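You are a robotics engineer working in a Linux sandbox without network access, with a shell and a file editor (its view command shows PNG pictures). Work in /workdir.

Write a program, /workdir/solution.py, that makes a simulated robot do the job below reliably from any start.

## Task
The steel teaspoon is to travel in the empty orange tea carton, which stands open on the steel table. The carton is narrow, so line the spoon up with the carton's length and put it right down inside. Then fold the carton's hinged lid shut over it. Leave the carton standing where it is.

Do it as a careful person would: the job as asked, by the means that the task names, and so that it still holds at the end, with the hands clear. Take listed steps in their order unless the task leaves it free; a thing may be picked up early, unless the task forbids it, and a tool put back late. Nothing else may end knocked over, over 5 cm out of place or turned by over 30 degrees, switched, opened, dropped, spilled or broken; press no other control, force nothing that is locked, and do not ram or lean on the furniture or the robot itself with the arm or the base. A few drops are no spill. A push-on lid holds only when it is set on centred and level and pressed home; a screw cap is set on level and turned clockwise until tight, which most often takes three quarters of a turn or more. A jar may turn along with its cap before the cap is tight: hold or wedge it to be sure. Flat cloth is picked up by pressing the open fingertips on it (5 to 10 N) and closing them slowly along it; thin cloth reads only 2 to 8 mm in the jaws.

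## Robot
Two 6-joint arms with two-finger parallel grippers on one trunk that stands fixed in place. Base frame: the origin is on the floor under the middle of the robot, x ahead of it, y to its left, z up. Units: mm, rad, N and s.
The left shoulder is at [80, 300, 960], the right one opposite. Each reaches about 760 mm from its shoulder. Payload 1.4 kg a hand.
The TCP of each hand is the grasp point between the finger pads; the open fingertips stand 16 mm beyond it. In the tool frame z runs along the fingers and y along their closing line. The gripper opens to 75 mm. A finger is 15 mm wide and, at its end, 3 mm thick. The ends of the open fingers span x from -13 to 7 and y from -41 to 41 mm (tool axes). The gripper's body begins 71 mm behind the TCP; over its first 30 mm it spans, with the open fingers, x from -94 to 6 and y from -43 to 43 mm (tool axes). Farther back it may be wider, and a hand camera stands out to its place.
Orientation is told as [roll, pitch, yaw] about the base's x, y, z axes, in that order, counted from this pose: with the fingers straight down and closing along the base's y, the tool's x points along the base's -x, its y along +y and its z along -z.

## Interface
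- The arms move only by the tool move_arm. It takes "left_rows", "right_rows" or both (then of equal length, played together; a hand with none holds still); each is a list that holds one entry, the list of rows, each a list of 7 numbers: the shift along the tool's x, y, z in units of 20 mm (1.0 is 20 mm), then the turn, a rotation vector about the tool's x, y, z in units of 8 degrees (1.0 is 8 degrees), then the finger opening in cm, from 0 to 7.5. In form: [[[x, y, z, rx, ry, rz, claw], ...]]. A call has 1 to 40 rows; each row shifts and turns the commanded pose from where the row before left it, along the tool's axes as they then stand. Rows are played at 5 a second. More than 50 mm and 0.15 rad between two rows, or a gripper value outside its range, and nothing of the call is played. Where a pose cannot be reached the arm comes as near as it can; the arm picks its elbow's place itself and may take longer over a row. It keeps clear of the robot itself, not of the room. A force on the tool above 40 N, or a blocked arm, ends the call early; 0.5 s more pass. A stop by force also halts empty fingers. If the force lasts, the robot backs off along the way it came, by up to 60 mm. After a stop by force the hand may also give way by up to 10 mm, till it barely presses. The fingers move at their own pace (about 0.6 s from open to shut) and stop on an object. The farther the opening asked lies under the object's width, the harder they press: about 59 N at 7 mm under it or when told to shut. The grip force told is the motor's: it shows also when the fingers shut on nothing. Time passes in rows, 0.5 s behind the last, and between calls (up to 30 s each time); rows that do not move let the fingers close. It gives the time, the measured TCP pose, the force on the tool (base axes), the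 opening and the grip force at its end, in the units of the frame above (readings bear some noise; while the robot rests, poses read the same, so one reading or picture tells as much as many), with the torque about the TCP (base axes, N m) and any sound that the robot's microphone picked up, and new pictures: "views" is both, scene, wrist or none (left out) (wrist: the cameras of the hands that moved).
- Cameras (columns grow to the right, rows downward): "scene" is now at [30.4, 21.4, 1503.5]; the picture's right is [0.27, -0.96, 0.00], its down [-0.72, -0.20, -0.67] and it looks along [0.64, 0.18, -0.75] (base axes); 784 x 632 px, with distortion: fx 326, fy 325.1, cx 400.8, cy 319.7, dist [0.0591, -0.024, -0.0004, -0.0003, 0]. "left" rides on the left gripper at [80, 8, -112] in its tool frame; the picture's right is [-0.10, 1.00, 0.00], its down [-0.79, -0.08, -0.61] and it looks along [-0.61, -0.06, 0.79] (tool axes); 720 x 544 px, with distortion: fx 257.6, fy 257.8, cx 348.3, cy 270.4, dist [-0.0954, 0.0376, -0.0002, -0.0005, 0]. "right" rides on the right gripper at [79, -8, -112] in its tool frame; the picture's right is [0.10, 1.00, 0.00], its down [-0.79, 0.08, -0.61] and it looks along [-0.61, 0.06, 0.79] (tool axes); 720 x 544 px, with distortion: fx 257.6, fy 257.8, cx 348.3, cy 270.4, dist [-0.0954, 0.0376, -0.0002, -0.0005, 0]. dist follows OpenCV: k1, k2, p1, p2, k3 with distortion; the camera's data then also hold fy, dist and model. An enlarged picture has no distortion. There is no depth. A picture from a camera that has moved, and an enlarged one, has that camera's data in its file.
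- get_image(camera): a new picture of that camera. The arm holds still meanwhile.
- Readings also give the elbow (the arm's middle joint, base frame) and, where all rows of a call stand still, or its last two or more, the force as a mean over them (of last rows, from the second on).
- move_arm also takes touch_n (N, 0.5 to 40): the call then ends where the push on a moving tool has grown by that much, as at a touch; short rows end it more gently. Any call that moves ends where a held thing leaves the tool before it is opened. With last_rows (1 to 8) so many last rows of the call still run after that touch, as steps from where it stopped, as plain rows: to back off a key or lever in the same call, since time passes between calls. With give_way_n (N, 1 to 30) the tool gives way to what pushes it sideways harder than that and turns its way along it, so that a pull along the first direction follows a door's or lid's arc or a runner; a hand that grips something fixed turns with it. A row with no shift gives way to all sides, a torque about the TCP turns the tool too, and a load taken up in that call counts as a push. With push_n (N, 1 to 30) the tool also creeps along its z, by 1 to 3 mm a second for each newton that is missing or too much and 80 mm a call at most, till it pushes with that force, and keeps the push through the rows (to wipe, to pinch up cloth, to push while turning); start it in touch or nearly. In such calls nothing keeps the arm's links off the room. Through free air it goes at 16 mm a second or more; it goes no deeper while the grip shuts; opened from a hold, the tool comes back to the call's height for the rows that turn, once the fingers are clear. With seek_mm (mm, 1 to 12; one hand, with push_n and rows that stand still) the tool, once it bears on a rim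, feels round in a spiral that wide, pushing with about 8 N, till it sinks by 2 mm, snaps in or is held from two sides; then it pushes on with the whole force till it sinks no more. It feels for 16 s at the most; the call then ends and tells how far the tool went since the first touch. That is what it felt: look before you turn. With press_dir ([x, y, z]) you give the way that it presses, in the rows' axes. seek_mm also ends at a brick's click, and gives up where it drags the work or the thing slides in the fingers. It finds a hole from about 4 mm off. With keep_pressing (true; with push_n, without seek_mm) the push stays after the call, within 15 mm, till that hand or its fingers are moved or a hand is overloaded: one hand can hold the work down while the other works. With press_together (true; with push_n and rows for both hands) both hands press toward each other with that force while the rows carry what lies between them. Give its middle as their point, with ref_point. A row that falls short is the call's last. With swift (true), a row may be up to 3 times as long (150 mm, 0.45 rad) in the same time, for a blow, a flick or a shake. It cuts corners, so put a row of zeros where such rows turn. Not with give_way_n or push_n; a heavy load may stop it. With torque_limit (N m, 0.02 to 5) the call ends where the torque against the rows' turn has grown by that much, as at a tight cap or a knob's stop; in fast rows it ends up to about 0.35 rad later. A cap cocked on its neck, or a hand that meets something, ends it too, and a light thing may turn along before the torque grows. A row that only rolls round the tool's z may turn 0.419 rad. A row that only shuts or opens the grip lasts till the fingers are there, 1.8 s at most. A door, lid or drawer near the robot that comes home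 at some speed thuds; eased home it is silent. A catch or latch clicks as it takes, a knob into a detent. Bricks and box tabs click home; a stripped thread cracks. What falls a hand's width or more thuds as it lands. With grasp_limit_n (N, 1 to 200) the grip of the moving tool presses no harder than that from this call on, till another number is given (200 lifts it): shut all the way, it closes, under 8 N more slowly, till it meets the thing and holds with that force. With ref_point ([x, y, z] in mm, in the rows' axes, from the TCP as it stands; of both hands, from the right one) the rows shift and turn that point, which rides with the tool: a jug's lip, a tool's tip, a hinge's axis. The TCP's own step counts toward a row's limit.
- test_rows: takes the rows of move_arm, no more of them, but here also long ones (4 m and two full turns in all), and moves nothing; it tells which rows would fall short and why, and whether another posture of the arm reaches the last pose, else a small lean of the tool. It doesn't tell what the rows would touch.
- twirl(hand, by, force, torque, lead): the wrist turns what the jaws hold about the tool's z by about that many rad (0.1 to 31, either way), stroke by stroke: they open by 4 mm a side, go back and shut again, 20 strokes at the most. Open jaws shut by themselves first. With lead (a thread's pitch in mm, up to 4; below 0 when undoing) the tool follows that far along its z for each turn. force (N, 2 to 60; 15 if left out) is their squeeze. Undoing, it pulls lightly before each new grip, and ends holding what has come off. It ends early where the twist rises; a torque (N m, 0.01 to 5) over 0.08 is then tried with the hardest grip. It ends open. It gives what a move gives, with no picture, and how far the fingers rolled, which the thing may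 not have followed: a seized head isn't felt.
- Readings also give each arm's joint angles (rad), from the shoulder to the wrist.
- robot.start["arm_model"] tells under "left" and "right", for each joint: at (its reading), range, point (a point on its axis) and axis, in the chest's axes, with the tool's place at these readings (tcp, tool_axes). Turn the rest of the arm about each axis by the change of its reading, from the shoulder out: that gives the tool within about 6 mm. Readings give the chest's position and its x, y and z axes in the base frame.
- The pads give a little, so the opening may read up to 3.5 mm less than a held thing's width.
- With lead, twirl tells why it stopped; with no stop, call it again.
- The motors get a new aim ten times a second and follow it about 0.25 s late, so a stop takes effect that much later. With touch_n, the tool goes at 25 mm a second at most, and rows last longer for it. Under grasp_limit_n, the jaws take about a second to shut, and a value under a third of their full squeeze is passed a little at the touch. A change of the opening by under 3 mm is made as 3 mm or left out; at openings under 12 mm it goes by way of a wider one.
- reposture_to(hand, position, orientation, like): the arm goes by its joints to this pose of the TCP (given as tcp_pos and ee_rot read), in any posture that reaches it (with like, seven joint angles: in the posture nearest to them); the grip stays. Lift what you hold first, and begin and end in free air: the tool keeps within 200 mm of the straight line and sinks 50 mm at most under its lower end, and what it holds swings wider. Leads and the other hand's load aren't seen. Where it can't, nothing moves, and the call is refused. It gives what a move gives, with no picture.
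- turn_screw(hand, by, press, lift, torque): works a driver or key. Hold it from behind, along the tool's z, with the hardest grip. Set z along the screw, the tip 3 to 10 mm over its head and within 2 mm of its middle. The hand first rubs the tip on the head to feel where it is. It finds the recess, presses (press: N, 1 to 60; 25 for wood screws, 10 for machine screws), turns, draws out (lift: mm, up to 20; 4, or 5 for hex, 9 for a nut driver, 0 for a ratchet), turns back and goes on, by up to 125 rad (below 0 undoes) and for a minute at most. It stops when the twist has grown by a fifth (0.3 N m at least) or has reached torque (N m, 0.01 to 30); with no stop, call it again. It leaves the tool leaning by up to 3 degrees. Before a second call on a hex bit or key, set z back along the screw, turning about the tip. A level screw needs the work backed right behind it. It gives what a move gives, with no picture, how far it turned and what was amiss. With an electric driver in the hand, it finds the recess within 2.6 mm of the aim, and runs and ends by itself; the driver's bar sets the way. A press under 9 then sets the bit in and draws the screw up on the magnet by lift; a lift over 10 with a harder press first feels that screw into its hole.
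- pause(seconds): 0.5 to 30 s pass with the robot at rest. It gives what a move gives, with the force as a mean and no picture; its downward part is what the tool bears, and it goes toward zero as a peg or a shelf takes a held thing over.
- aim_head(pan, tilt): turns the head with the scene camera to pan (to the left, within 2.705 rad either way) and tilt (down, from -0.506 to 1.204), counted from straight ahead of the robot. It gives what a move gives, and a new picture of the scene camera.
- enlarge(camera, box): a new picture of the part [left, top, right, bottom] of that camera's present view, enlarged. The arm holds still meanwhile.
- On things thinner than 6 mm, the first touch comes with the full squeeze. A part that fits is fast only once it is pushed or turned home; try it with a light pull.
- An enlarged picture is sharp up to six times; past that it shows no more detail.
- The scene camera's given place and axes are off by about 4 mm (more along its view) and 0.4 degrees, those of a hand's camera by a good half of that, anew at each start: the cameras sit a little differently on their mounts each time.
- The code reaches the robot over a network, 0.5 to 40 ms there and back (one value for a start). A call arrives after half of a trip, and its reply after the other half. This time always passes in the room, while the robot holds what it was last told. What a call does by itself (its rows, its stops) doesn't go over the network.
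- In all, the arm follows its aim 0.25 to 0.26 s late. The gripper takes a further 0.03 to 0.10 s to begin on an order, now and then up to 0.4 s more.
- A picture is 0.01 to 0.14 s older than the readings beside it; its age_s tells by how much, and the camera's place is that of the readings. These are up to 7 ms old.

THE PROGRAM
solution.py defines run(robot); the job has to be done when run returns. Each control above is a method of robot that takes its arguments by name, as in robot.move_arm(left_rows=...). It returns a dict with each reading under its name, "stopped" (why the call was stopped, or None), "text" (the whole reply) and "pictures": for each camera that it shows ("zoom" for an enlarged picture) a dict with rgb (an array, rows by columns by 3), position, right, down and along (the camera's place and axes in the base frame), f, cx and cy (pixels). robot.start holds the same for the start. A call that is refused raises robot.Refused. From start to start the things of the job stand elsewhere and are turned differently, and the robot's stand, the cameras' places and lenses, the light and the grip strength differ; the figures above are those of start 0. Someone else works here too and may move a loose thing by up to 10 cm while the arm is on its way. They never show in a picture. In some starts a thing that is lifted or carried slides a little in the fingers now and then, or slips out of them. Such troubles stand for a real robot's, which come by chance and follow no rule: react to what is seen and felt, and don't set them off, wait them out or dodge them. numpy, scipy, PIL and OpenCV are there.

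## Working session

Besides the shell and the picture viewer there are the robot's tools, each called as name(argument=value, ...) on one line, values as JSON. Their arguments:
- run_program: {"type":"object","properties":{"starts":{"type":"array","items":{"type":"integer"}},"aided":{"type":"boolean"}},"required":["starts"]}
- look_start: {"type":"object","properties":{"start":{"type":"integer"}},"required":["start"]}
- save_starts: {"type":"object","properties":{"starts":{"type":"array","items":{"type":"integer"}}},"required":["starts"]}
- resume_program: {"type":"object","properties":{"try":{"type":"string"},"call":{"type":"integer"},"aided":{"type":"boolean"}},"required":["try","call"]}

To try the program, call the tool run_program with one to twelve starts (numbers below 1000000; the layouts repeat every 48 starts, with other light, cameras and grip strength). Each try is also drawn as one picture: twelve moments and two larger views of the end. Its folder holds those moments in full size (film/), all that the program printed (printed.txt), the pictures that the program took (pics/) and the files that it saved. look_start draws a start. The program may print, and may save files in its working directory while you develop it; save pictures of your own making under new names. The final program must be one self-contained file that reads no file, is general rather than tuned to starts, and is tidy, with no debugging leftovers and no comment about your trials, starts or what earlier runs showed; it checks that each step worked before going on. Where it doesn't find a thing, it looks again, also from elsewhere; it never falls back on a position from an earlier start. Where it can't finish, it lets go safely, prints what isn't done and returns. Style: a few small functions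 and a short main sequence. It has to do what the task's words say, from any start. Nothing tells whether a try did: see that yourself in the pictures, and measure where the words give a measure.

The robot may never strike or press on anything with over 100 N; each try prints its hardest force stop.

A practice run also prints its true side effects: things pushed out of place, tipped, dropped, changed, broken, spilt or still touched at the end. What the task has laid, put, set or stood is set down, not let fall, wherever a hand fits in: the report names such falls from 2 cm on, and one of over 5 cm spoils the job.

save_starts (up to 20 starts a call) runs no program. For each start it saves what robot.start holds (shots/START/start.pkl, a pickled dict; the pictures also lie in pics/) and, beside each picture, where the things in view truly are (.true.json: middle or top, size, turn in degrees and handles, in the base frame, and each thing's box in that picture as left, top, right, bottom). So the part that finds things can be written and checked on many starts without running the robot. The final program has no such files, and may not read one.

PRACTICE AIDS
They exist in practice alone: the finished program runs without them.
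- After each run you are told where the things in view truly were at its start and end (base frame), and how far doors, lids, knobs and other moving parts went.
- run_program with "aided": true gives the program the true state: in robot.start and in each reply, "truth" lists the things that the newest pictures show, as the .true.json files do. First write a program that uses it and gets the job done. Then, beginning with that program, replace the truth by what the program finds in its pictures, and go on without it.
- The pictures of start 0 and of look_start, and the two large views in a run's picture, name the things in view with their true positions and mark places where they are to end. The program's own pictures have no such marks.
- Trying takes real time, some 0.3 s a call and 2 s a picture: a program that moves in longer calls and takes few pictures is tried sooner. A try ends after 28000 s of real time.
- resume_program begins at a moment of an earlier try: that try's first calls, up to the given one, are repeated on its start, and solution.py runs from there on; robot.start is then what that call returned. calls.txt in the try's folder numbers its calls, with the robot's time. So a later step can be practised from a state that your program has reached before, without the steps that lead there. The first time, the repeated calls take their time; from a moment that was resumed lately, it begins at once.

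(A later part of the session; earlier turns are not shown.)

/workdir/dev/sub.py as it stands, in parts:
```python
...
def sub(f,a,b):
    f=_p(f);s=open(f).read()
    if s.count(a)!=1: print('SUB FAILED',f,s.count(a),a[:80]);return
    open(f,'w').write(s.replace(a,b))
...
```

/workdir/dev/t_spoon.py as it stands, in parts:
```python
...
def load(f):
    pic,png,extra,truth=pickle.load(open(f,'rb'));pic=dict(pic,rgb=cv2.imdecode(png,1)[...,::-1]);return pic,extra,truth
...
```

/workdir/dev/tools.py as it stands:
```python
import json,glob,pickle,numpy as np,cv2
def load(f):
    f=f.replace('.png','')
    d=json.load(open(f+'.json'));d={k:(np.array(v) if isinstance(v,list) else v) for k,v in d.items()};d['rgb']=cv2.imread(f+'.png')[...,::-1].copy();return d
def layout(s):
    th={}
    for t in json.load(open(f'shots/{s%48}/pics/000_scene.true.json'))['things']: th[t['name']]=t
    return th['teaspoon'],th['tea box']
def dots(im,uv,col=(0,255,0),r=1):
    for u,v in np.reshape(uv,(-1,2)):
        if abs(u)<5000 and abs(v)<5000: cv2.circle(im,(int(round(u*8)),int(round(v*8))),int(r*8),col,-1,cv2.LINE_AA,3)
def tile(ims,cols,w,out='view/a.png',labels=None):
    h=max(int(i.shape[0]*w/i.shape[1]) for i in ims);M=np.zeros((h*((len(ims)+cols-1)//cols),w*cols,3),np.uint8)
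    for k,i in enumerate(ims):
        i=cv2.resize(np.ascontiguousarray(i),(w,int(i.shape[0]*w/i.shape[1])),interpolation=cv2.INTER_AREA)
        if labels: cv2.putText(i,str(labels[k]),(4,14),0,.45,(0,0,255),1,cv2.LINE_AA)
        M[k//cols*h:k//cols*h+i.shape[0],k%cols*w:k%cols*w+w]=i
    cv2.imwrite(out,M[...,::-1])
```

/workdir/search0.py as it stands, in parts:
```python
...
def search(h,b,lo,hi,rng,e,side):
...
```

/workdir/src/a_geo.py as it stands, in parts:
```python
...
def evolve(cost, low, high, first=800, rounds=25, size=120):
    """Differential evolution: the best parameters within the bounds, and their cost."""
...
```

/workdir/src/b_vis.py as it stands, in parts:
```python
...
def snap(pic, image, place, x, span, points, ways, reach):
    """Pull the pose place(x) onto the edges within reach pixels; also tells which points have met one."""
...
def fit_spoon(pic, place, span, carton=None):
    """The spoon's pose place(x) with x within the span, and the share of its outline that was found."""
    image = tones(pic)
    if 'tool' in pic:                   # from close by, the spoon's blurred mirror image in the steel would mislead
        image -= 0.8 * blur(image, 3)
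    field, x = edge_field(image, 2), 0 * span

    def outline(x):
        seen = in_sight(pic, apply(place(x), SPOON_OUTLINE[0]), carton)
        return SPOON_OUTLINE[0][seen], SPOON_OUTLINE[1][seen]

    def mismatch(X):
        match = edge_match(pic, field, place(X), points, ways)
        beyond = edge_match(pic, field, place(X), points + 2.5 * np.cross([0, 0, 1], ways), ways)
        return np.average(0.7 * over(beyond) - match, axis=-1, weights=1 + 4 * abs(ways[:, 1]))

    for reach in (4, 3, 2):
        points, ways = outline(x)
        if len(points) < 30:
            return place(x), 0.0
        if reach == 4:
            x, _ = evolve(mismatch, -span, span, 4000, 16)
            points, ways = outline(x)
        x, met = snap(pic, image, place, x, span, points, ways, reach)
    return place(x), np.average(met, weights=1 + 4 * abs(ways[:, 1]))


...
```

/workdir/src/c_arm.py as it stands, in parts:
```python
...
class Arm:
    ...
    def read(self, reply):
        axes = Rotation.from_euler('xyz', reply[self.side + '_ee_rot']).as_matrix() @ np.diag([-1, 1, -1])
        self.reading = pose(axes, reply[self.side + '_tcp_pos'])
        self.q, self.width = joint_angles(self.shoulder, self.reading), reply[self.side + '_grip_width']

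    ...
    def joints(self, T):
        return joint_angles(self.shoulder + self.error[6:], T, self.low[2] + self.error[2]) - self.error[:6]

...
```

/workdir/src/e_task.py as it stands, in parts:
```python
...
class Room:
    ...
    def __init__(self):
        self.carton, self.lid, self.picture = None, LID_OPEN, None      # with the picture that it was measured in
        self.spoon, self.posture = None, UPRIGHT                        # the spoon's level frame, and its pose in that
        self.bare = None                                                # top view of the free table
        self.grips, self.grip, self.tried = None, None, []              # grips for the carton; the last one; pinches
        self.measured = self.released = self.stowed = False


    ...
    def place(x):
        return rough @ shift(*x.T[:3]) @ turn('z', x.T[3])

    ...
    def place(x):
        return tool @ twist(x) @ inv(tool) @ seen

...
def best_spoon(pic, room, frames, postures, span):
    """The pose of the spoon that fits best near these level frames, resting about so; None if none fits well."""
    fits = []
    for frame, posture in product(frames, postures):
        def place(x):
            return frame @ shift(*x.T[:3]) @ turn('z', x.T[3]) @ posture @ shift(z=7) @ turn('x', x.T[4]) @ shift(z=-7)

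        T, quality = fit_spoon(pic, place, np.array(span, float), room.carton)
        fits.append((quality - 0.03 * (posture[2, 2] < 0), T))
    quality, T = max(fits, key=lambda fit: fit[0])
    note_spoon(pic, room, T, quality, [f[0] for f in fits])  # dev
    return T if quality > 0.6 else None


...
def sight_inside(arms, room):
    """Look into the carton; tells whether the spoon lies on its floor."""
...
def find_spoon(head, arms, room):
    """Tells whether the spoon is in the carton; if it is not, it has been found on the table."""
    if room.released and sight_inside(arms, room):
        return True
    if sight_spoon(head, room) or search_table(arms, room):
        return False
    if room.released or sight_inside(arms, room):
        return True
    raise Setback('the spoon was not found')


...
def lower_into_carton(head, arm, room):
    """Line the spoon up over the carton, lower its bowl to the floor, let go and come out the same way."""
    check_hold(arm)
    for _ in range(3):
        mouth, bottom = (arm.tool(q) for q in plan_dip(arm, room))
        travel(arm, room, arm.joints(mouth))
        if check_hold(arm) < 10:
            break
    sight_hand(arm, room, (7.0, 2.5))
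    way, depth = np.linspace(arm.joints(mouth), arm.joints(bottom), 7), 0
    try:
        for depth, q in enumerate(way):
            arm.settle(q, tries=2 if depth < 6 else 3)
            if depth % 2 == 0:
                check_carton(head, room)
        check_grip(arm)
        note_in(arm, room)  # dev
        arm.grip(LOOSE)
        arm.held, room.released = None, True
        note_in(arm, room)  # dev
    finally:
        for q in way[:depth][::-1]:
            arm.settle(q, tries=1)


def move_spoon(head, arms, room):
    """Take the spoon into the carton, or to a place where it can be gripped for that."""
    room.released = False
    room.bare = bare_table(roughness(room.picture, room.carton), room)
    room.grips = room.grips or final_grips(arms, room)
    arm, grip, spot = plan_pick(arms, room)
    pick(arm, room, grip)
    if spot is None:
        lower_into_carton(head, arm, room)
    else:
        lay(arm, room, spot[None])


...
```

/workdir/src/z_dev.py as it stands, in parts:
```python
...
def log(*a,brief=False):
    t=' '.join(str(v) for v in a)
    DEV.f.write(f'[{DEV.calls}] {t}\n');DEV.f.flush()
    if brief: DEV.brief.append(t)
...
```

```bash
cd /workdir && ls runs | tail -12 && grep -v ' mv ' runs/022_start39/log.txt | cut -c1-230 | head -150
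```

```text
018_start8
019_start24
020_start24
021_start2
021_start24
021_start5
022_start13
022_start17
022_start22
022_start24
022_start39
022_start8
[4] carton o01 q0.90 lid 105.0 [635.5, 41.4, 900.0] [1.7, 0.3, -4.0, 0.0, 0.0, -0.0]
[8] sight left o02 q0.85 0.86 tool off [5.7, 0.1, -5.9, 1.8, -0.8, 3.0] carton [2.7, -5.4, -3.7, -3.3, -1.0, 1.0]
[12] sight left o03 q0.89 0.87 tool off [-4.7, -0.5, 0.4, -0.0, 0.2, 0.3] carton [-3.2, 1.1, 0.8, -0.2, -0.3, 0.1]
[16] sight left o04 q1.00 0.94 tool off [-1.0, -2.5, -1.1, 0.1, 0.2, 0.0] carton [-1.8, 2.3, -1.0, 0.2, -0.1, 0.1]
[21] sight right o05 q0.95 0.88 tool off [2.6, 5.7, -1.4, -1.0, 0.7, -1.1] carton [-9.2, 6.4, 5.1, 0.7, 1.5, -0.0]
[25] sight right o06 q0.96 0.86 tool off [2.3, 0.2, 0.6, -0.2, -0.6, -0.3] carton [0.3, -1.4, 0.1, -0.4, 0.5, 0.4]
[29] sight right o07 q0.95 0.85 tool off [-0.8, -1.9, 0.5, -0.2, 0.3, 0.2] carton [-0.8, 0.0, -0.3, 0.4, -0.2, -0.1]
[32] carton o08 q0.89 lid 105.0 [635.5, 41.4, 900.1] [1.6, 0.3, -3.9, 0.0, 0.0, -0.0]
[34] spoon head o09 q0.61 [0.61, 0.32] [766.2, -134.1] err [-0.4, 1.1, -0.0] yaw 0.5 tilt est 3 true 0
[34] (dir inf best 47 n1501) [525.0, -148.0]
[34] STAGE 99 r f180 s-56 p-48 l-14 k0
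[39] spoon wrist o11 q0.88 [0.88] [763.9, -136.6] err [-2.7, -1.5, 1.7] yaw 0.4 tilt est 2 true 0
[39] ease 23 lean -14
[47] touch [-0.2, -0.6, -0.6] tool axes [0.4, -0.2, 0.5, -0.0, -0.0, 0.0]
[51] touch [-0.1, -0.6, -0.6] tool axes [-0.2, -0.0, 1.2, -0.0, -0.2, 0.1]
[53] width 0.0
[53] ! the spoon was not caught
[56] carton o12 q0.90 lid 105.0 [635.5, 41.4, 900.0] [1.6, 0.3, -4.0, 0.0, 0.0, -0.0]
[58] spoon head o13 q0.70 [0.7, 0.46] [767.6, -134.6] err [-0.0, 1.5, -0.0] yaw 0.1 tilt est 2 true 0
[58] (dir inf best 47 n1501) [570.0, -257.0]
[58] STAGE 119 r f180 s-56 p-48 l-14 k0
[63] spoon wrist o15 q0.88 [0.88] [765.8, -136.5] err [-1.8, -0.5, 1.2] yaw 0.0 tilt est 2 true 0
[63] ease 44 lean -14
[71] touch [4.1, -0.3, -1.0, -0.7] tool axes [-0.3, -0.2, 1.4, 0.0, -0.4, -0.1]
[75] touch [-0.0, -0.0, -0.3] tool axes [-0.9, 0.4, 1.4, -0.0, -0.4, 0.0]
[77] width 0.0
[77] ! the spoon was not caught
[80] carton o16 q0.90 lid 105.0 [635.5, 41.4, 900.1] [1.7, 0.3, -3.9, 0.0, 0.0, -0.0]
[82] spoon head o17 q0.67 [0.67, 0.6] [768.4, -135.8] err [0.3, 1.3, -0.0] yaw 0.7 tilt est 11 true 13
[82] (dir inf best 47 n1501) [561.0, -175.0]
[82] STAGE 139 r f180 s-56 p-48 l-14 k0
[87] spoon wrist o19 q0.87 [0.87] [768.4, -137.7] err [0.1, -0.2, 0.7] yaw 0.3 tilt est 15 true 13
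[87] ease 65 lean -21
[96] touch [1.4, -1.1, -0.9, -1.2] tool axes [0.2, 0.3, 1.6, 0.1, -0.0, 0.1]
[100] touch [0.2, -0.9, -1.0] tool axes [-0.3, 0.4, 1.8, 0.0, -0.2, 0.0]
[102] width 0.0
[102] ! the spoon was not caught
[105] carton o20 q0.90 lid 105.0 [635.5, 41.4, 900.1] [1.6, 0.3, -3.9, 0.0, 0.0, -0.0]
[107] spoon head o21 q0.72 [0.72, 0.57] [769.1, -137.3] err [0.6, 1.6, 0.0] yaw 0.5 tilt est 0 true 0
[107] (dir inf best 47 n1501) [548.0, -150.0]
[107] STAGE 160 r f180 s-56 p-48 l-14 k0
[112] spoon wrist o23 q0.88 [0.88] [766.4, -140.3] err [-2.2, -1.2, 1.7] yaw 0.4 tilt est 2 true 0
[112] ease 84 lean -14
[121] touch [4.0, -0.5, -0.5, -0.8] tool axes [0.1, -0.1, 1.2, -0.1, 0.0, -0.1]
[125] touch [-0.1, -0.3, -0.4] tool axes [-0.6, -0.1, 1.3, 0.1, -0.1, -0.0]
[127] width 0.0
[127] ! the spoon was not caught
[130] carton o24 q0.89 lid 105.0 [635.4, 41.4, 900.1] [1.6, 0.2, -3.9, 0.0, 0.0, -0.0]
[132] spoon head o25 q0.75 [0.75, 0.38] [771.8, -139.1] err [0.3, 0.8, -0.0] yaw -0.4 tilt est 0 true 0
[132] (dir inf best 47 n1501) [454.0, 59.0]
[132] STAGE 186 r f180 s-56 p-48 l-14 k0
[137] spoon wrist o27 q0.88 [0.88] [770.1, -146.0] err [-1.5, -6.0, 2.1] yaw -0.7 tilt est 2 true 0
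[137] ease 65 lean -21
[146] touch [2.5, -1.1, -0.9, -1.3] tool axes [1.2, 0.5, 0.5, -0.1, 0.1, -0.1]
[150] touch [-0.2, -0.6, -0.9] tool axes [0.4, 0.7, 0.6, -0.1, -0.2, -0.1]
[152] width 0.0
[152] ! the spoon was not caught
[155] carton o28 q0.90 lid 105.0 [635.5, 41.4, 900.1] [1.6, 0.3, -3.9, 0.0, 0.0, -0.0]
[157] spoon head o29 q0.70 [0.7, 0.49] [772.1, -140.0] err [0.6, 0.9, 0.0] yaw -0.1 tilt est 0 true 0
[157] (dir inf best 47 n1501) [571.0, -186.0]
[157] STAGE 184 r f180 s-56 p-48 l-14 k0
[162] spoon wrist o31 q0.92 [0.92] [770.5, -146.3] err [-1.1, -5.3, 2.2] yaw -0.4 tilt est 2 true 0
[162] ease 65 lean -21
[171] touch [2.2, -0.6, -0.8, -1.1] tool axes [0.2, 0.4, 1.4, -0.1, 0.2, -0.1]
[175] touch [-0.5, -0.7, -0.8] tool axes [-0.8, 0.3, 2.1, 0.1, -0.1, 0.0]
[177] width 0.4
[177] ! the spoon was not caught
[180] carton o32 q0.90 lid 105.0 [635.5, 41.4, 900.0] [1.6, 0.3, -4.0, 0.0, 0.0, -0.0]
[182] spoon head o33 q0.78 [0.78, 0.42] [773.0, -141.8] err [-0.5, 1.1, 0.0] yaw 0.4 tilt est 0 true 0
[182] (dir inf best 47 n1501) [534.0, -194.0]
[182] STAGE 198 r f180 s-10 p-40 l-49 k30
[187] spoon wrist o35 q0.88 [0.88] [774.5, -142.7] err [0.7, 0.6, 1.1] yaw 0.7 tilt est 4 true 0
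[187] ease 20 lean -49
[195] touch [0.3, 0.7, -1.4] tool axes [1.0, 0.9, 0.6, -0.1, -0.1, -0.0]
[199] touch [-1.5, -1.3, -2.1] tool axes [1.5, 1.2, 1.1, -0.2, -0.1, 0.1]
[203] touch [-0.7, -0.9, -1.1] tool axes [1.3, 0.2, 1.0, -0.0, -0.1, -0.0]
[207] touch [-0.6, -0.8, -1.3] tool axes [1.2, 0.2, 1.4, -0.2, -0.1, 0.0]
[211] touch [-1.3, -1.6, -1.6] tool axes [1.4, 0.4, 1.5, -0.0, -0.3, 0.1]
[213] width 0.0
[213] ! the spoon was not caught
[216] carton o36 q0.89 lid 105.0 [635.5, 41.4, 900.1] [1.6, 0.3, -3.9, 0.0, 0.0, -0.0]
[218] spoon head o37 q0.75 [0.75, 0.61] [777.0, -144.4] err [-0.4, 0.8, 0.0] yaw 0.7 tilt est 17 true 18
[218] (dir inf best 47 n1501) [519.0, 126.0]
[218] STAGE 204 r f180 s-10 p-48 l-42 k15
[223] spoon wrist o39 q0.81 [0.81] [779.3, -144.9] err [1.8, 0.5, 0.8] yaw 0.1 tilt est 15 true 18
[223] ease 70 lean -42
[232] touch [1.5, -0.7, -0.9, -1.0] tool axes [0.5, 0.3, 1.0, 0.1, -0.1, 0.1]
[236] touch [-1.0, -1.1, -1.2] tool axes [0.7, 0.2, 1.4, -0.0, -0.1, 0.3]
[240] touch [-0.5, -1.0, -1.2] tool axes [0.7, 0.3, 1.2, 0.0, -0.1, 0.2]
[244] touch [-0.4, -0.6, -0.9] tool axes [0.0, -0.7, 2.9, 0.5, -0.5, 0.2]
[246] width 1.5
[253] touch [10.8, 10.5, 10.1] tool axes [-11.7, -1.1, -2.1, 0.2, -2.0, -0.1]
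[258] carton o40 q0.90 lid 105.0 [635.5, 41.4, 900.1] [1.6, 0.3, -3.9, 0.0, 0.0, -0.0]
[260] spoon head o41 q0.73 [0.73, 0.53] [517.0, 137.8] err [1.9, 0.3, -0.0] yaw 0.1 tilt est 14 true 13
[260] (dir 53 best 47 n1501) 
[260] PICK 53 l f0 s-55 p-8 l-7 k0
[265] spoon wrist o43 q0.95 [0.95] [516.4, 136.4] err [0.9, -0.9, -0.4] yaw -0.2 tilt est 17 true 13
[265] ease 20 lean -7
[273] touch [0.5, 0.4, 0.4] tool axes [0.3, -0.3, -0.4, 0.1, 0.1, -0.0]
[275] width 8.4
[278] hold o44 q0.92 w 8.4 [0.4, 1.3, -0.0, 2.5, 0.6, -0.2] nominal err [1.4, -1.4, 1.5] yaw -0.3 tilt est 23 true 17 | fit err [1.1, -0.8, 0.5] yaw -0.7 tilt est 21 true 17
[278] DIP 49/7
[278] 180 [52.0, 6.0, -40.0, 67.0, 8.0, 0.0] clear [5.0, 13.0, 14.0, 15.0, 14.0, 17.0, 27.0]
[279] STOP stopped in row 6 (left hand): the held thing left the tool; the commanded pose is now the measured one
[279] ! the spoon slipped
[283] carton o45 q0.90 lid 105.0 [635.5, 41.4, 900.0] [1.7, 0.3, -4.0, 0.0, 0.0, -0.0]
[285] spoon head o46 q0.80 [0.8, 0.47] [530.4, -60.9] err [3.3, 1.4, -0.0] yaw -0.2 tilt est 4 true 5
[285] (dir 84 best 47 n1501) [468.0, -75.0]
[285] STAGE 71 r f180 s1 p-24 l0 k0
[290] spoon wrist o48 q0.84 [0.84] [527.2, -61.1] err [-0.2, 1.4, -1.0] yaw -0.4 tilt est 2 true 5
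[290] ease 20 lean 0
[298] touch [-0.9, -1.1, -1.3] tool axes [-0.2, -0.7, 1.5, 0.5, -1.9, -0.2]
[300] width 4.6
[307] touch [-0.7, -0.8, -1.0] tool axes [0.1, -0.8, 1.1, 1.9, -0.6, -0.7]
[312] carton o49 q0.91 lid 105.0 [635.5, 41.4, 900.0] [1.6, 0.3, -4.0, 0.0, 0.0, -0.0]
[314] spoon head o50 q0.80 [0.8, 0.54] [475.6, -76.0] err [1.6, 1.4, 0.0] yaw -0.1 tilt est 12 true 13
[314] (dir 49 best 47 n1501) 
[314] PICK 49 r f0 s-57 p8 l0 k0
[319] spoon wrist o52 q0.88 [0.88] [470.1, -76.4] err [-4.2, 0.9, -0.7] yaw -0.0 tilt est 14 true 13
[319] ease 20 lean 0
[327] touch [-1.0, -1.3, -1.4] tool axes [0.7, 1.0, 1.3, -2.1, 0.5, 0.3]
[329] STOP stopped in row 9 (right hand): the held thing left the tool; the commanded pose is now the measured one
[329] ! the spoon slipped
[332] carton o53 q0.90 lid 105.0 [635.5, 41.4, 900.1] [1.6, 0.3, -3.9, 0.0, 0.0, -0.0]
[334] spoon head o54 q0.88 [0.88, 0.51] [480.6, -81.6] err [3.0, 1.6, 0.0] yaw -0.3 tilt est 17 true 18
[334] (dir 50 best 47 n1501) 
[334] PICK 50 r f0 s-57 p-8 l0 k0
[339] spoon wrist o56 q0.84 [0.84] [475.8, -80.4] err [-2.4, 2.7, -0.2] yaw -0.5 tilt est 12 true 18
[339] ease 20 lean 0
[347] touch [0.9, 0.2, -0.0] tool axes [0.0, 0.6, 0.0, 0.1, -0.0, 0.0]
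[349] width 7.9
[352] hold o57 q0.74 w 7.9 [-1.9, -1.3, 0.6, 2.2, 0.3, 0.5] nominal err [-3.5, 2.8, 0.8] yaw -0.4 tilt est 5 true 7 | fit err [-2.1, 1.2, 1.0] yaw 0.1 tilt est 7 true 7
[352] DIP 51/4
[352] 0 [54.0, -4.0, 57.0, 65.0, -6.0, 0.0] clear [6.0, 17.0, 19.0, 19.0, 19.0, 21.0, 30.0]
[353] STOP stopped in row 26 (right hand): the held thing left the tool; the commanded pose is now the measured one
[353] ! the spoon slipped
[356] carton o58 q0.88 lid 105.0 [647.2, 46.9, 900.0] [1.1, 0.3, -4.0, 0.0, 0.0, 0.3]
[358] spoon head o59 q0.87 [0.59, 0.87] [592.9, 164.0] err [0.6, -0.9, -0.0] yaw -0.7 tilt est 176 true 176
[358] (dir 60 best 47 n1501) 
[358] PICK 60 l f0 s-55 p-24 l7 k0
[363] spoon wrist o61 q0.88 [0.88] [594.0, 164.6] err [1.1, -0.3, -0.3] yaw -0.4 tilt est 176 true 176
[363] ease 20 lean 7
[371] touch [-0.4, -0.5, -0.7] tool axes [-0.6, -0.0, 0.5, -0.6, 0.5, -0.5]
[373] width 8.6
[376] hold o62 q0.87 w 8.6 [2.1, 1.3, 2.0, 5.1, -1.0, -1.3] nominal err [2.7, -0.1, 0.6] yaw -2.0 tilt est 176 true 171 | fit err [2.5, -2.2, -2.4] yaw -0.6 tilt est 171 true 171
[376] DIP 57/3
[376] 180 [62.0, -11.0, -58.0, 65.0, 4.0, 0.0] clear [6.0, 10.0, 14.0, 15.0, 16.0, 19.0, 25.0]
[380] hold o63 q0.80 w 7.7 [-1.1, -1.3, -1.9, 1.5, -3.4, 0.4] nominal err [5.9, -1.9, -2.7] yaw 8.8 tilt est 93 true 93 | fit err [6.1, -3.7, -2.4] yaw 1.9 tilt est 91 true 93
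[383] sight left o64 q0.91 0.79 tool off [1.2, 0.1, -0.5, -0.5, 0.4, -0.4] carton [1.6, 0.4, 0.6, -0.0, 0.0, -0.8]
[386] new orange 0
```

```bash
cd /workdir && cat dev/sub.py dev/off.py dev/t_top.py; ls runs/022_start39 | head -30; cat runs/022_start39/printed.txt | tail -5
```

```text
import re
def _p(f): return '/workdir/'+f if f.endswith('.py') else '/workdir/src/'+f+'.py'
def sub(f,a,b):
    f=_p(f);s=open(f).read()
    if s.count(a)!=1: print('SUB FAILED',f,s.count(a),a[:80]);return
    open(f,'w').write(s.replace(a,b))
def redef(f,name,new):
    f=_p(f);s=open(f).read()
    m=re.search(r'^def '+name+r'\(.*?\n(?=\n*\S|\Z)(?!\n* )',s,re.S|re.M)
    if not m: print('REDEF FAILED',f,name);return
    open(f,'w').write(s[:m.start()]+new.strip('\n')+'\n'+s[m.end():])
from types import SimpleNamespace
import sys,time,pickle;sys.path.insert(0,'dev')
from tools import *
exec(''.join(open(f'src/{f}.py').read() for f in('a_geo','b_vis','c_arm','d_plan')))
LOG=[]
def note_plan(arm,spoon,x,c): LOG.append(f"{arm.side[0]}{'free' if spoon is None else 'dir'} {c:.0f} s{x[0]:.0f} p{x[1]:.0f} a{x[2]:.0f} r{x[4]:.0f} g{x[7]:.0f}")
def note_shift(arm,facing,along,pitch,lean,spot,c): LOG.append(f"SHIFT {arm.side[0]} {c:.0f} f{facing} s{along:.0f} p{pitch:.0f} l{lean:.0f} {np.round(spot)}")
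def note_dip(arm,room,x,c,end,way,wc,bottom): LOG.append(f"DIP {c:.0f} way {wc:.0f}")
def note_fold(arm,x,c): LOG.append(f"{arm.side[0]}fold {c:.0f} {x.round().astype(int)}")
def setup(s):
    st=pickle.load(open(f'shots/{s}/start.pkl','rb'));rb=SimpleNamespace(start=st)
    arms=[Arm(rb,h) for h in('left','right')];sp,b=layout(s)
    room=SimpleNamespace(carton=on_table(*b['centre'][:2],b['yaw']),lid=LID_OPEN,spoon=on_table(*sp['centre'][:2],sp['yaw']),tried=[])
    return st,arms,room

def gdesc(g): return 'none' if g is None else f"f{g.facing} s{g.along:.0f} p{g.pitch} l{g.lean} k{g.skew}"
def note_pick(room,least,arm,grip,put,takes,n):
    t=f"{least:.0f} (dir {takes[:,0].min():.0f} 1st {takes.min():.0f} best {min(g[2] for g in room.grips):.0f} n{n}) {arm.side[0]} {gdesc(grip)}"
    if put is not None: t+=f" -> {put[:2,3].round()}"
    LOG.append(t)
exec(open('dev/off.py').read())
from multiprocessing import Pool
def one(s):
    LOG.clear();t=time.time()
    st,arms,room=setup(s);pic=st['pictures']['scene']
    room.bare=bare_table(roughness(pic,room.carton),room)
    room.grips=final_grips(arms,room)
    im=sample(pic['rgb'],project(pic,GRID))[...,::-1].copy()
    im[(room.bare>25)]=im[(room.bare>25)]*0.7+np.array([60,0,0])
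    spots=bare_spots(room)
    takes=np.array([dip+easiest(arm,room,spots,grip)[0] for arm,grip,dip in room.grips]);who=takes.argmin(0)
    def px(p): return tuple(int(v) for v in (p[1::-1]-GRID[0,0,1::-1])/2)
    for T,c,w in zip(spots,takes.min(0),who):
        if c<130: cv2.circle(im,px(T[:3,3]),1,(0,255,0) if room.grips[w][0].side=='left' else (0,0,255),-1)
    for p in apply(room.carton,carton_points(105)): cv2.circle(im,px(p),0,(0,255,255),-1)
    for p in apply(room.spoon,SPOON_OUTLINE[0]): cv2.circle(im,px(p),0,(255,0,255),-1)
    try: arm,grip,put=plan_pick(arms,room)
    except Exception as e: put=None
    if put is not None: cv2.circle(im,px(put[:3,3]),5,(255,255,0),1)
    cv2.imwrite(f'view/top{s}.png',im[::-1,::-1])
    return f"{s} {LOG[0]} "+f'{time.time()-t:.0f}s'
if __name__=='__main__':
    with Pool(2) as p:
        for r in p.imap(one,[int(a) for a in sys.argv[1:]] or range(48)): print(r)
calls.txt
d01_carton.pkl
d02_sight.pkl
d03_sight.pkl
d04_sight.pkl
d05_sight.pkl
d06_sight.pkl
d07_sight.pkl
d08_carton.pkl
d09_spoon.pkl
d11_spoon.pkl
d12_carton.pkl
d13_spoon.pkl
d15_spoon.pkl
d16_carton.pkl
d17_spoon.pkl
d19_spoon.pkl
d20_carton.pkl
d21_spoon.pkl
d23_spoon.pkl
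d24_carton.pkl
d25_spoon.pkl
d27_spoon.pkl
d28_carton.pkl
d29_spoon.pkl
d31_spoon.pkl
d32_carton.pkl
d33_spoon.pkl
d35_spoon.pkl
d36_carton.pkl
-14 k0 | ! the spoon was not caught | STAGE 186 r f180 s-56 p-48 l-14 k0 | ! the spoon was not caught | STAGE 184 r f180 s-56 p-48 l-14 k0 | ! the spoon was not caught | STAGE 198 r f180 s-10 p-40 l-49 k30 | ! the spoon was not caught | STAGE 204 r f180 s-10 p-48 l-42 k15 | PICK 53 l f0 s-55 p-8 l-7 k0 | DIP 49/7 | ! the spoon slipped | STAGE 71 r f180 s1 p-24 l0 k0 | PICK 49 r f0 s-57 p8 l0 k0 | ! the spoon slipped | PICK 50 r f0 s-57 p-8 l0 k0 | DIP 51/4 | ! the spoon slipped | PICK 60 l f0 s-55 p-24 l7 k0 | DIP 57/3 | in [-23.0, -9.0, 65.0] 114 | FOLD l 36 | DONE lid 0.0 | cpu 134 calls 444
```

```bash
cd /workdir && awk -F'[][]' '$2>=347 && $2<=357' runs/022_start39/log.txt | cut -c1-260; echo ....; awk -F'[][]' '$2>=376' runs/022_start39/log.txt | cut -c1-220; sed -n '353,356p' runs/022_start39/calls.txt | cut -c1-400
```

```text
[347]    mv r 2 [491.0, -135.0, 920.0] miss [1.1, 0.3, 6.0] 0.6 F [-2.0, -1.0, 3.0] w 21.1  
[347] touch [0.9, 0.2, -0.0] tool axes [0.0, 0.6, 0.0, 0.1, -0.0, 0.0]
[348]    mv r 7 [491.0, -135.0, 920.0] miss [1.2, 0.4, 5.9] 0.3 F [-3.0, -1.0, 2.0] w 7.9  
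[349]    mv r 9 [492.0, -136.0, 972.0] miss [0.8, -0.3, -13.1] 1.8 F [0.0, 0.0, -1.0] w 7.9  
[349] width 7.9
[352] hold o57 q0.74 w 7.9 [-1.9, -1.3, 0.6, 2.2, 0.3, 0.5] nominal err [-3.5, 2.8, 0.8] yaw -0.4 tilt est 5 true 7 | fit err [-2.1, 1.2, 1.0] yaw 0.1 tilt est 7 true 7
[352] DIP 51/4
[352] 0 [54.0, -4.0, 57.0, 65.0, -6.0, 0.0] clear [6.0, 17.0, 19.0, 19.0, 19.0, 21.0, 30.0]
[353]    mv r 29 [579.0, 73.0, 1174.0] miss [-18.9, -16.7, 42.2] 15.9 F [1.0, 0.0, 2.0] w 0.0 stopped in row 26 (right hand): the held thing left the tool; the commanded pose is now the measured one ['heard: thud']
[353] STOP stopped in row 26 (right hand): the held thing left the tool; the commanded pose is now the measured one
[353] ! the spoon slipped
[354]    mv r 19 [316.0, -301.0, 1175.0] miss [3.1, 1.6, 1.3] 0.7 F [2.0, 0.0, 2.0] w 0.0  
[356] carton o58 q0.88 lid 105.0 [647.2, 46.9, 900.0] [1.1, 0.3, -4.0, 0.0, 0.0, 0.3]
....
[376] hold o62 q0.87 w 8.6 [2.1, 1.3, 2.0, 5.1, -1.0, -1.3] nominal err [2.7, -0.1, 0.6] yaw -2.0 tilt est 176 true 171 | fit err [2.5, -2.2, -2.4] yaw -0.6 tilt est 171 true 171
[376] DIP 57/3
[376] 180 [62.0, -11.0, -58.0, 65.0, 4.0, 0.0] clear [6.0, 10.0, 14.0, 15.0, 16.0, 19.0, 25.0]
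[377]    mv l 34 [602.0, 43.0, 1138.0] miss [-0.0, 2.0, 0.4] 0.4 F [-9.0, 5.0, -7.0] w 7.7  
[380] hold o63 q0.80 w 7.7 [-1.1, -1.3, -1.9, 1.5, -3.4, 0.4] nominal err [5.9, -1.9, -2.7] yaw 8.8 tilt est 93 true 93 | fit err [6.1, -3.7, -2.4] yaw 1.9 tilt est 91 true 93
[383] sight left o64 q0.91 0.79 tool off [1.2, 0.1, -0.5, -0.5, 0.4, -0.4] carton [1.6, 0.4, 0.6, -0.0, 0.0, -0.8]
[384]    mv l 2 [602.0, 44.0, 1136.0] miss [1.1, 2.6, -1.0] 0.8 F [-1.0, 1.0, -0.0] w 7.7  
[385]    mv l 2 [604.0, 43.0, 1131.0] miss [2.3, 1.0, -6.5] 0.6 F [2.0, -1.0, -2.0] w 7.7  
[386] new orange 0
[387]    mv l 3 [604.0, 43.0, 1132.0] miss [-1.6, -0.4, 12.7] 1.6 F [-2.0, 1.0, -0.0] w 7.7  
[388]    mv l 3 [605.0, 43.0, 1121.0] miss [-0.1, -0.0, 2.3] 0.6 F [-11.0, 4.0, -6.0] w 7.7  
[389]    mv l 4 [608.0, 43.0, 1100.0] miss [-0.7, -2.5, -1.1] 0.2 F [-2.0, 1.0, -1.0] w 7.7  
[390]    mv l 2 [609.0, 45.0, 1100.0] miss [-0.0, -0.9, -1.1] 0.2 F [-2.0, 0.0, -1.0] w 7.7  
[391] new orange 0
[392]    mv l 4 [612.0, 48.0, 1085.0] miss [-0.5, 0.4, 2.3] 0.1 F [-2.0, 1.0, -0.0] w 7.7  
[393]    mv l 2 [612.0, 48.0, 1083.0] miss [-0.2, 0.5, 0.6] 0.1 F [2.0, -1.0, 1.0] w 7.7  
[394]    mv l 4 [614.0, 50.0, 1069.0] miss [-1.0, -0.2, 4.3] 0.5 F [-6.0, 2.0, -2.0] w 7.7  
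[395]    mv l 2 [615.0, 50.0, 1066.0] miss [0.2, -0.4, 1.5] 0.4 F [-2.0, 1.0, -0.0] w 7.7  
[396] new orange 0
[397]    mv l 4 [618.0, 54.0, 1041.0] miss [0.7, 0.5, -6.0] 0.5 F [-2.0, 0.0, -2.0] w 7.7  
[398]    mv l 2 [618.0, 54.0, 1050.0] miss [0.7, 0.6, 3.3] 0.3 F [2.0, -1.0, 3.0] w 7.7  
[399]    mv l 4 [620.0, 56.0, 1031.0] miss [0.9, -0.3, 2.0] 0.4 F [-1.0, -0.0, -1.0] w 7.7  
[400] new orange 0
[403] in o65 err [4.8, 0.3, -3.5] yaw 3.3 tilt est 102 true 104
[403] in [-31.0, -16.0, 74.0] 104
[404]    mv l 3 [620.0, 56.0, 1029.0] miss [1.2, -0.1, 0.4] 0.3 F [2.0, -2.0, 1.0] w 15.8  
[407] in [-23.0, -9.0, 65.0] 114
[408]    mv l 4 [619.0, 55.0, 1041.0] miss [2.0, 1.9, -5.4] 0.6 F [-3.0, 1.0, -1.0] w 15.8  
[409]    mv l 4 [617.0, 53.0, 1064.0] miss [2.4, 2.7, -0.4] 0.5 F [6.0, -1.0, 2.0] w 15.8  
[410]    mv l 5 [613.0, 47.0, 1099.0] miss [1.1, -0.5, 15.9] 2.4 F [-1.0, 1.0, -1.0] w 15.8  
[411]    mv l 3 [610.0, 45.0, 1102.0] miss [0.7, -0.9, 1.1] 0.4 F [-9.0, 3.0, -6.0] w 15.8  
[412]    mv l 4 [605.0, 44.0, 1120.0] miss [-0.3, 0.6, 1.2] 0.4 F [-4.0, 2.0, -4.0] w 15.8  
[413]    mv l 4 [601.0, 41.0, 1139.0] miss [-0.3, -0.2, 1.8] 0.2 F [0.0, -1.0, -1.0] w 15.8  
[414]    mv l 16 [319.0, 299.0, 1187.0] miss [4.5, -0.2, 3.4] 1.0 F [1.0, -1.0, 3.0] w 15.8  
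[416] carton o66 q0.84 lid 105.0 [646.1, 42.2, 900.9] [1.8, -0.9, -3.1, 0.0, 0.0, -0.1]
[416] inside view 3
[417]    mv r 25 [559.0, 47.0, 1050.0] miss [-0.1, -1.6, 2.2] 0.3 F [4.0, 2.0, 3.0] w 0.0  
[421]    mv r 25 [317.0, -301.0, 1176.0] miss [3.6, 1.1, 1.9] 0.8 F [1.0, 1.0, 3.0] w 0.0  
[421] spoon wrist o67 q0.88 [0.65, 0.42, 0.88, 0.86] [634.4, 40.0] err [-0.3, -0.7, -4.0] yaw 1.6 tilt est 15 true 176
[421] fold l 36 [-44.0, 43.0, 104.0, 16.0, -23.0, 18.0, 18.0, 8.0]
[421] fold r 40 [46.0, 43.0, 104.0, -7.0, 30.0, 27.0, 10.0, 11.0]
[421] FOLD l 36
[422]    mv l 7 [317.0, 300.0, 1186.0] miss [2.7, -0.1, 2.1] 0.7 F [1.0, -0.0, -0.0] w 0.9  
[423]    mv l 19 [711.0, 102.0, 1087.0] miss [2.4, 6.5, 7.1] 1.3 F [-4.0, 0.0, -1.0] w 0.9  
[426]    mv l 7 [719.0, 100.0, 1060.0] miss [4.5, 5.6, 19.1] 3.4 F [-7.0, 1.0, 1.0] w 0.9  
[427]    mv l 3 [718.0, 99.0, 1059.0] miss [4.3, 4.5, 18.2] 3.2 F [-10.0, 2.0, -1.0] w 1.1  
[428] new orange 0
[429]    mv l 6 [707.0, 98.0, 1061.0] miss [6.5, 2.8, 16.5] 3.9 F [2.0, 1.0, 4.0] w 0.0  
[430]    mv l 6 [685.0, 93.0, 1045.0] miss [-6.3, -2.0, -7.7] 3.2 F [-7.0, 1.0, 0.0] w 0.0  
[431]    mv l 5 [675.0, 92.0, 1034.0] miss [-3.6, -4.2, -23.7] 3.6 F [3.0, -0.0, 2.0] w 0.0  
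[432]    mv l 6 [660.0, 93.0, 1042.0] miss [0.2, -3.7, -15.7] 2.1 F [6.0, -2.0, 0.0] w 0.0  
[433]    mv l 5 [646.0, 97.0, 1055.0] miss [0.1, -0.4, 2.0] 0.6 F [7.0, -1.0, 2.0] w 0.0  
[434]    mv l 5 [635.0, 98.0, 1049.0] miss [0.1, 0.1, 4.6] 0.6 F [10.0, -2.0, 3.0] w 0.0  
[435]    mv l 4 [627.0, 98.0, 1046.0] miss [-1.3, -0.2, 9.7] 0.8 F [3.0, -1.0, 1.0] w 0.0  
[436]    mv l 4 [625.0, 99.0, 1033.0] miss [0.6, 0.2, 6.4] 1.0 F [-1.0, -0.0, 2.0] w 0.0  
[437]    mv l 8 [624.0, 99.0, 1019.0] miss [1.1, 0.1, -0.5] 0.3 F [1.0, -1.0, 2.0] w 0.0  
[438]    mv l 2 [624.0, 99.0, 1018.0] miss [0.5, -0.0, -0.1] 0.3 F [1.0, -1.0, 0.0] w 0.0  ['heard: thud']
[439]    mv l 2 [626.0, 98.0, 1018.0] miss [3.2, -0.5, 2.8] 0.8 F [7.0, -1.0, 2.0] w 0.0  
[440]    mv l 2 [626.0, 98.0, 1017.0] miss [2.6, -0.7, 5.1] 1.6 F [-1.0, -1.0, 0.0] w 0.0  
[440] touch [-0.1, -0.2, -0.7] tool axes [-1.7, 1.8, 2.3, 0.5, -0.6, 0.7]
[441]    mv l 7 [619.0, 99.0, 1044.0] miss [1.1, -0.3, -13.5] 1.5 F [-2.0, -0.0, -3.0] w 0.0  
[442]    mv l 17 [318.0, 300.0, 1186.0] miss [4.4, 0.1, 1.7] 1.0 F [1.0, -0.0, 2.0] w 0.0  
[444] carton o68 q0.79 lid 0.0 [644.9, 40.3, 902.3] [1.7, -1.0, -1.7, 0.0, 0.0, -0.0]
[444] DONE lid 0.0
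[444] cpu 134 calls 444
353 583.8 s move_arm
354 588.1 s move_arm
355 588.1 s get_image
356 588.1 s enlarge
```

```bash
cd /workdir && cat > dev/stat_pinch.py <<'E'
import glob,re,pickle,sys,numpy as np
rows=[]
for f in sorted(glob.glob('runs/0*_start*/log.txt')):
    if int(f[5:8])<int(sys.argv[1]): continue
    d=f[:-7];cur=None
    for l in open(f):
        m=re.search(r'(PICK|STAGE) \d+ ([lr]) f(\d+) s(-?\d+) p(-?\d+) l(-?\d+) k(-?\d+)',l)
        if m: cur=dict(kind=m[1],arm=m[2],f=int(m[3]),s=int(m[4]),p=int(m[5]),k=int(m[7]),run=d[5:-1]);continue
        if cur is None: continue
        m=re.search(r'spoon wrist o(\d+) .*?(err \[(.*?)\].*true (\S+))?$',l.strip())
        if m and 'lean' not in cur:
            T=pickle.load(open(f'{d}d{m[1]}_spoon.pkl','rb'))[2]['T']
            up=T[2,2]<0
            cur['roll']=np.degrees(np.arcsin(T[2,1]))*(-1 if up else 1);cur['up']=up;cur['true']=m[4]
            if m[3]:
                e=np.array([float(v) for v in m[3].split(',')]);cur['e']=(round(float(e[:2]@T[:2,0]),1),round(float(-e[0]*T[1,0]+e[1]*T[0,0]),1))
        m=re.search(r'ease \S+ lean (-?\d+)',l)
        if m: cur['lean']=int(m[1])
        m=re.search(r'\] width (\S+)',l)
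        if 'lean' in cur and (m or 'left the tool' in l):
            cur['w']=float(m[1]) if m else -1;rows.append(cur);cur=None
rows.sort(key=lambda r:(r['s']<-30,abs(r['roll']-r['lean'])))
for r in rows:
    if sys.argv[2:] and r['w']>3 and abs(r['roll']-r['lean'])<10: continue
    print(r['run'],r['kind'][0],r['arm'],f"f{r['f']} s{r['s']} p{r['p']} k{r['k']} lean {r['lean']} roll {r['roll']:.0f} ({r['true']}) {'UP' if r['up'] else ''} w {r['w']}",r.get('e',''))
print(len(rows))
E
python dev/stat_pinch.py 14 x
```

```text
022_start17 S r f180 s1 p-32 k0 lean 0 roll -2 (0)  w 0.0 (2.8, 0.8)
022_start24 S r f0 s12 p48 k15 lean -14 roll -3 (0)  w 4.5 (1.3, -2.7)
022_start17 S r f180 s1 p-24 k0 lean 0 roll 15 (18)  w 4.6 (0.3, 0.1)
022_start13 S r f180 s1 p-48 k0 lean -14 roll 16 (18)  w 4.8 (1.4, 2.5)
022_start22 S r f0 s1 p48 k-15 lean 28 roll -2 (0)  w 5.1 (-0.9, -5.7)
022_start39 S r f180 s-10 p-40 k30 lean -49 roll -4 (0)  w 0.0 (0.9, 0.1)
022_start13 S r f180 s1 p-40 k-15 lean -49 roll 2 (0)  w 1.8 (2.0, -2.8)
022_start39 S r f180 s-10 p-48 k15 lean -42 roll 15 (18)  w 1.5 (1.8, -0.6)
022_start39 S r f180 s-56 p-48 k0 lean -21 roll -15 (13)  w 0.0 (-0.0, -0.2)
022_start39 P r f0 s-57 p-8 k0 lean 0 roll 12 (18)  w 7.9 (3.2, 1.7)
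022_start8 P r f0 s-38 p0 k0 lean 14 roll 2 (5)  w 1.8 (-3.4, -4.5)
022_start39 S r f180 s-56 p-48 k0 lean -14 roll -2 (0)  w 0.0 (-2.5, -0.0)
022_start39 S r f180 s-56 p-48 k0 lean -14 roll -2 (0)  w 0.0 (-1.8, 0.3)
022_start39 S r f180 s-56 p-48 k0 lean -14 roll -2 (0)  w 0.0 (-3.1, -0.3)
022_start17 P l f0 s-58 p24 k0 lean 0 roll 14 (18)  w 8.0 (2.2, 2.6)
022_start39 P r f0 s-57 p8 k0 lean 0 roll -14 (13)  w -1 (1.8, 3.9)
022_start17 P l f0 s-58 p24 k0 lean 0 roll -15 (13)  w 1.5 (-0.5, 3.5)
022_start17 P l f0 s-58 p32 k0 lean 0 roll -16 (13)  w 1.9 (0.3, 4.0)
022_start22 P l f0 s-58 p-16 k0 lean 0 roll -16 (13)  w -1 (4.2, -3.4)
022_start17 P l f0 s-58 p24 k0 lean 0 roll 16 (18)  w 1.9 (0.1, 2.1)
022_start17 P l f0 s-58 p24 k0 lean 0 roll 17 (18)  w 1.5 (1.1, 3.4)
022_start17 P l f0 s-58 p32 k0 lean 0 roll 17 (18)  w 1.5 (-1.4, 3.6)
022_start17 P l f0 s-58 p32 k0 lean 0 roll -17 (13)  w 1.5 (0.1, 3.6)
022_start8 P r f0 s-57 p16 k0 lean 14 roll -3 (0)  w 0.7 (-4.2, -4.1)
022_start22 P l f0 s-57 p-32 k0 lean 0 roll 18 (18)  w -1 (1.8, -5.9)
022_start39 S r f180 s-56 p-48 k0 lean -21 roll -2 (0)  w 0.0 (-4.2, -4.5)
022_start39 S r f180 s-56 p-48 k0 lean -21 roll -2 (0)  w 0.4 (-3.6, -4.0)
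022_start22 P l f180 s-51 p-40 k0 lean 0 roll -20 (13)  w -1 (-1.1, -3.5)
022_start17 P l f0 s-58 p24 k0 lean 7 roll -15 (13)  w 1.9 (0.1, 3.3)
38
```

```bash
cd /workdir && python dev/stat_pinch.py 14 | awk '$0 !~ /w (0|1|-1)/' | cut -c1-100
```

```text
022_start8 S r f180 s1 p-48 k0 lean -14 roll -15 (13)  w 4.9 (-6.2, 4.4)
022_start39 S r f180 s1 p-24 k0 lean 0 roll 2 (5)  w 4.6 (0.8, 1.2)
022_start8 S r f180 s-26 p-48 k0 lean 7 roll -2 (0)  w 5.9 (-4.2, -0.3)
022_start24 S r f0 s12 p48 k15 lean -14 roll -3 (0)  w 4.5 (1.3, -2.7)
022_start17 S r f180 s1 p-24 k0 lean 0 roll 15 (18)  w 4.6 (0.3, 0.1)
022_start13 S r f180 s1 p-48 k0 lean -14 roll 16 (18)  w 4.8 (1.4, 2.5)
022_start22 S r f0 s1 p48 k-15 lean 28 roll -2 (0)  w 5.1 (-0.9, -5.7)
022_start13 P l f0 s-57 p-32 k0 lean 0 roll 2 (5)  w 8.1 (-2.9, -3.8)
022_start24 P l f0 s-58 p8 k0 lean 0 roll -3 (0)  w 8.4 (4.2, -3.7)
022_start22 P l f0 s-57 p-32 k0 lean 0 roll 8 (5)  w 8.2 (2.6, -5.1)
022_start8 P r f0 s-38 p0 k0 lean -7 roll 1 (5)  w 7.3 (2.0, 6.8)
022_start39 P l f0 s-55 p-24 k0 lean 7 roll -3 (176) UP w 8.6 (0.4, 1.0)
022_start39 P l f0 s-55 p-8 k0 lean -7 roll -17 (13)  w 8.4 (-0.3, -1.2)
022_start39 P r f0 s-57 p-8 k0 lean 0 roll 12 (18)  w 7.9 (3.2, 1.7)
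022_start17 P l f0 s-58 p24 k0 lean 0 roll 14 (18)  w 8.0 (2.2, 2.6)
38
```

```bash
cd /workdir && cp -r src dev/src_v22 && python - <<'E'
exec(open('dev/sub.py').read())
# fit_spoon guard
sub('b_vis','''    for reach in (4, 3, 2):
        points, ways = outline(x)
        if len(points) < 30:
            return place(x), 0.0
        if reach == 4:
            x, _ = evolve(mismatch, -span, span, 4000, 16)
            points, ways = outline(x)
        x, met = snap(pic, image, place, x, span, points, ways, reach)
''','''    points, ways = outline(x)
    if len(points) >= 30:
        x, _ = evolve(mismatch, -span, span, 4000, 16)
    for reach in (4, 3, 2):
        points, ways = outline(x)
        if len(points) < 30:
            return place(x), 0.0
        x, met = snap(pic, image, place, x, span, points, ways, reach)
''')
sub('e_task',"return T if quality > 0.6 else None","return T if quality > (0.66 if 'tool' in pic else 0.56) else None")
sub('e_task',"self.measured = self.released = self.stowed = False","self.measured = self.dipped = self.released = self.stowed = False")
sub('e_task',"if room.released and sight_inside(arms, room):","if room.dipped and sight_inside(arms, room):")
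sub('e_task',"    way, depth = np.linspace(arm.joints(mouth), arm.joints(bottom), 7), 0\n","    way, depth, room.dipped = np.linspace(arm.joints(mouth), arm.joints(bottom), 7), 0, True\n")
sub('e_task',"    room.released = False\n    room.bare","    room.dipped = room.released = False\n    room.bare")
E
grep -n "lean" src/*.py | cut -c1-170
```

```text
src/a_geo.py:25:Grip = namedtuple('Grip', 'along pitch facing lean skew', defaults=(0, 0))
src/d_plan.py:103:    axes = turn('x', grip.lean) @ turn('y', grip.pitch) @ turn('z', grip.facing) @ turn('x', 180)
src/d_plan.py:111:    """The tool's pose in the spoon's frame before it shuts; a skew or leaning pinch draws the spoon into its seat."""
src/d_plan.py:112:    aside = 0.6 * spoon_height(grip.along) * sin(grip.lean) / cos(grip.lean)
src/d_plan.py:118:    return NARROW + 0.6 * abs(grip.skew) + 0.4 * over(abs(grip.lean) - 10)
src/d_plan.py:132:    """For each of these spoon poses, the price of this grip with the slight lean that suits best, and that lean."""
src/d_plan.py:133:    cost, leans = np.full(len(spoons), np.inf), np.zeros(len(spoons))
src/d_plan.py:134:    for lean in grip.lean + np.array([0, -7, 7, -14, 14]):
src/d_plan.py:135:        price, leaning = (lean - grip.lean)**2 / 10, grip._replace(lean=lean)
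src/d_plan.py:137:        new = price + pinch_cost(arm, room, spoons[open_to] @ pinch(leaning), straddle(leaning))
src/d_plan.py:139:        cost[open_to[better]], leans[open_to[better]] = new[better], lean
src/d_plan.py:140:    return cost, leans
src/d_plan.py:213:    ways = [(lean**2 / 25 + skew**2 / 40, lean, skew) for lean in range(-56, 57, 7) for skew in range(-45, 46, 15)]
src/d_plan.py:214:    for price, lean, skew in sorted(ways):
src/d_plan.py:215:        grips = Grip(along, pitch, facing, lean, skew)
src/d_plan.py:232:        cost, leans = easiest(arm, room, spots, grip)
src/d_plan.py:234:        options.append((cost[0] + dip, arm, grip._replace(lean=leans[0]), None))
src/e_task.py:207:    (cost,), (lean,) = easiest(arm, room, room.spoon[None], grip)
src/e_task.py:208:    log(f'ease {cost:.0f} lean {lean:.0f}')  # dev
src/e_task.py:211:    grip = grip._replace(lean=lean)
src/e_task.py:214:    for k, opening in enumerate(np.arange(straddle(grip), 11, -10 if abs(lean) > 10 else -75)):
src/e_task.py:216:        (bear_down if k else touch_table)(arm, arm.raised(q, opening / 2 * abs(sin(lean))))
src/e_task.py:227:    grip = room.grip._replace(lean=0, skew=0)
src/e_task.py:228:    cost, leans = easiest(arm, room, spots, grip)
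src/e_task.py:232:    q = arm.joints(spots[best] @ seat(grip._replace(lean=leans[best])))
src/z_dev.py:42:def gdesc(g): return f"f{g.facing} s{g.along:.0f} p{g.pitch} l{g.lean:.0f} k{g.skew}"
```

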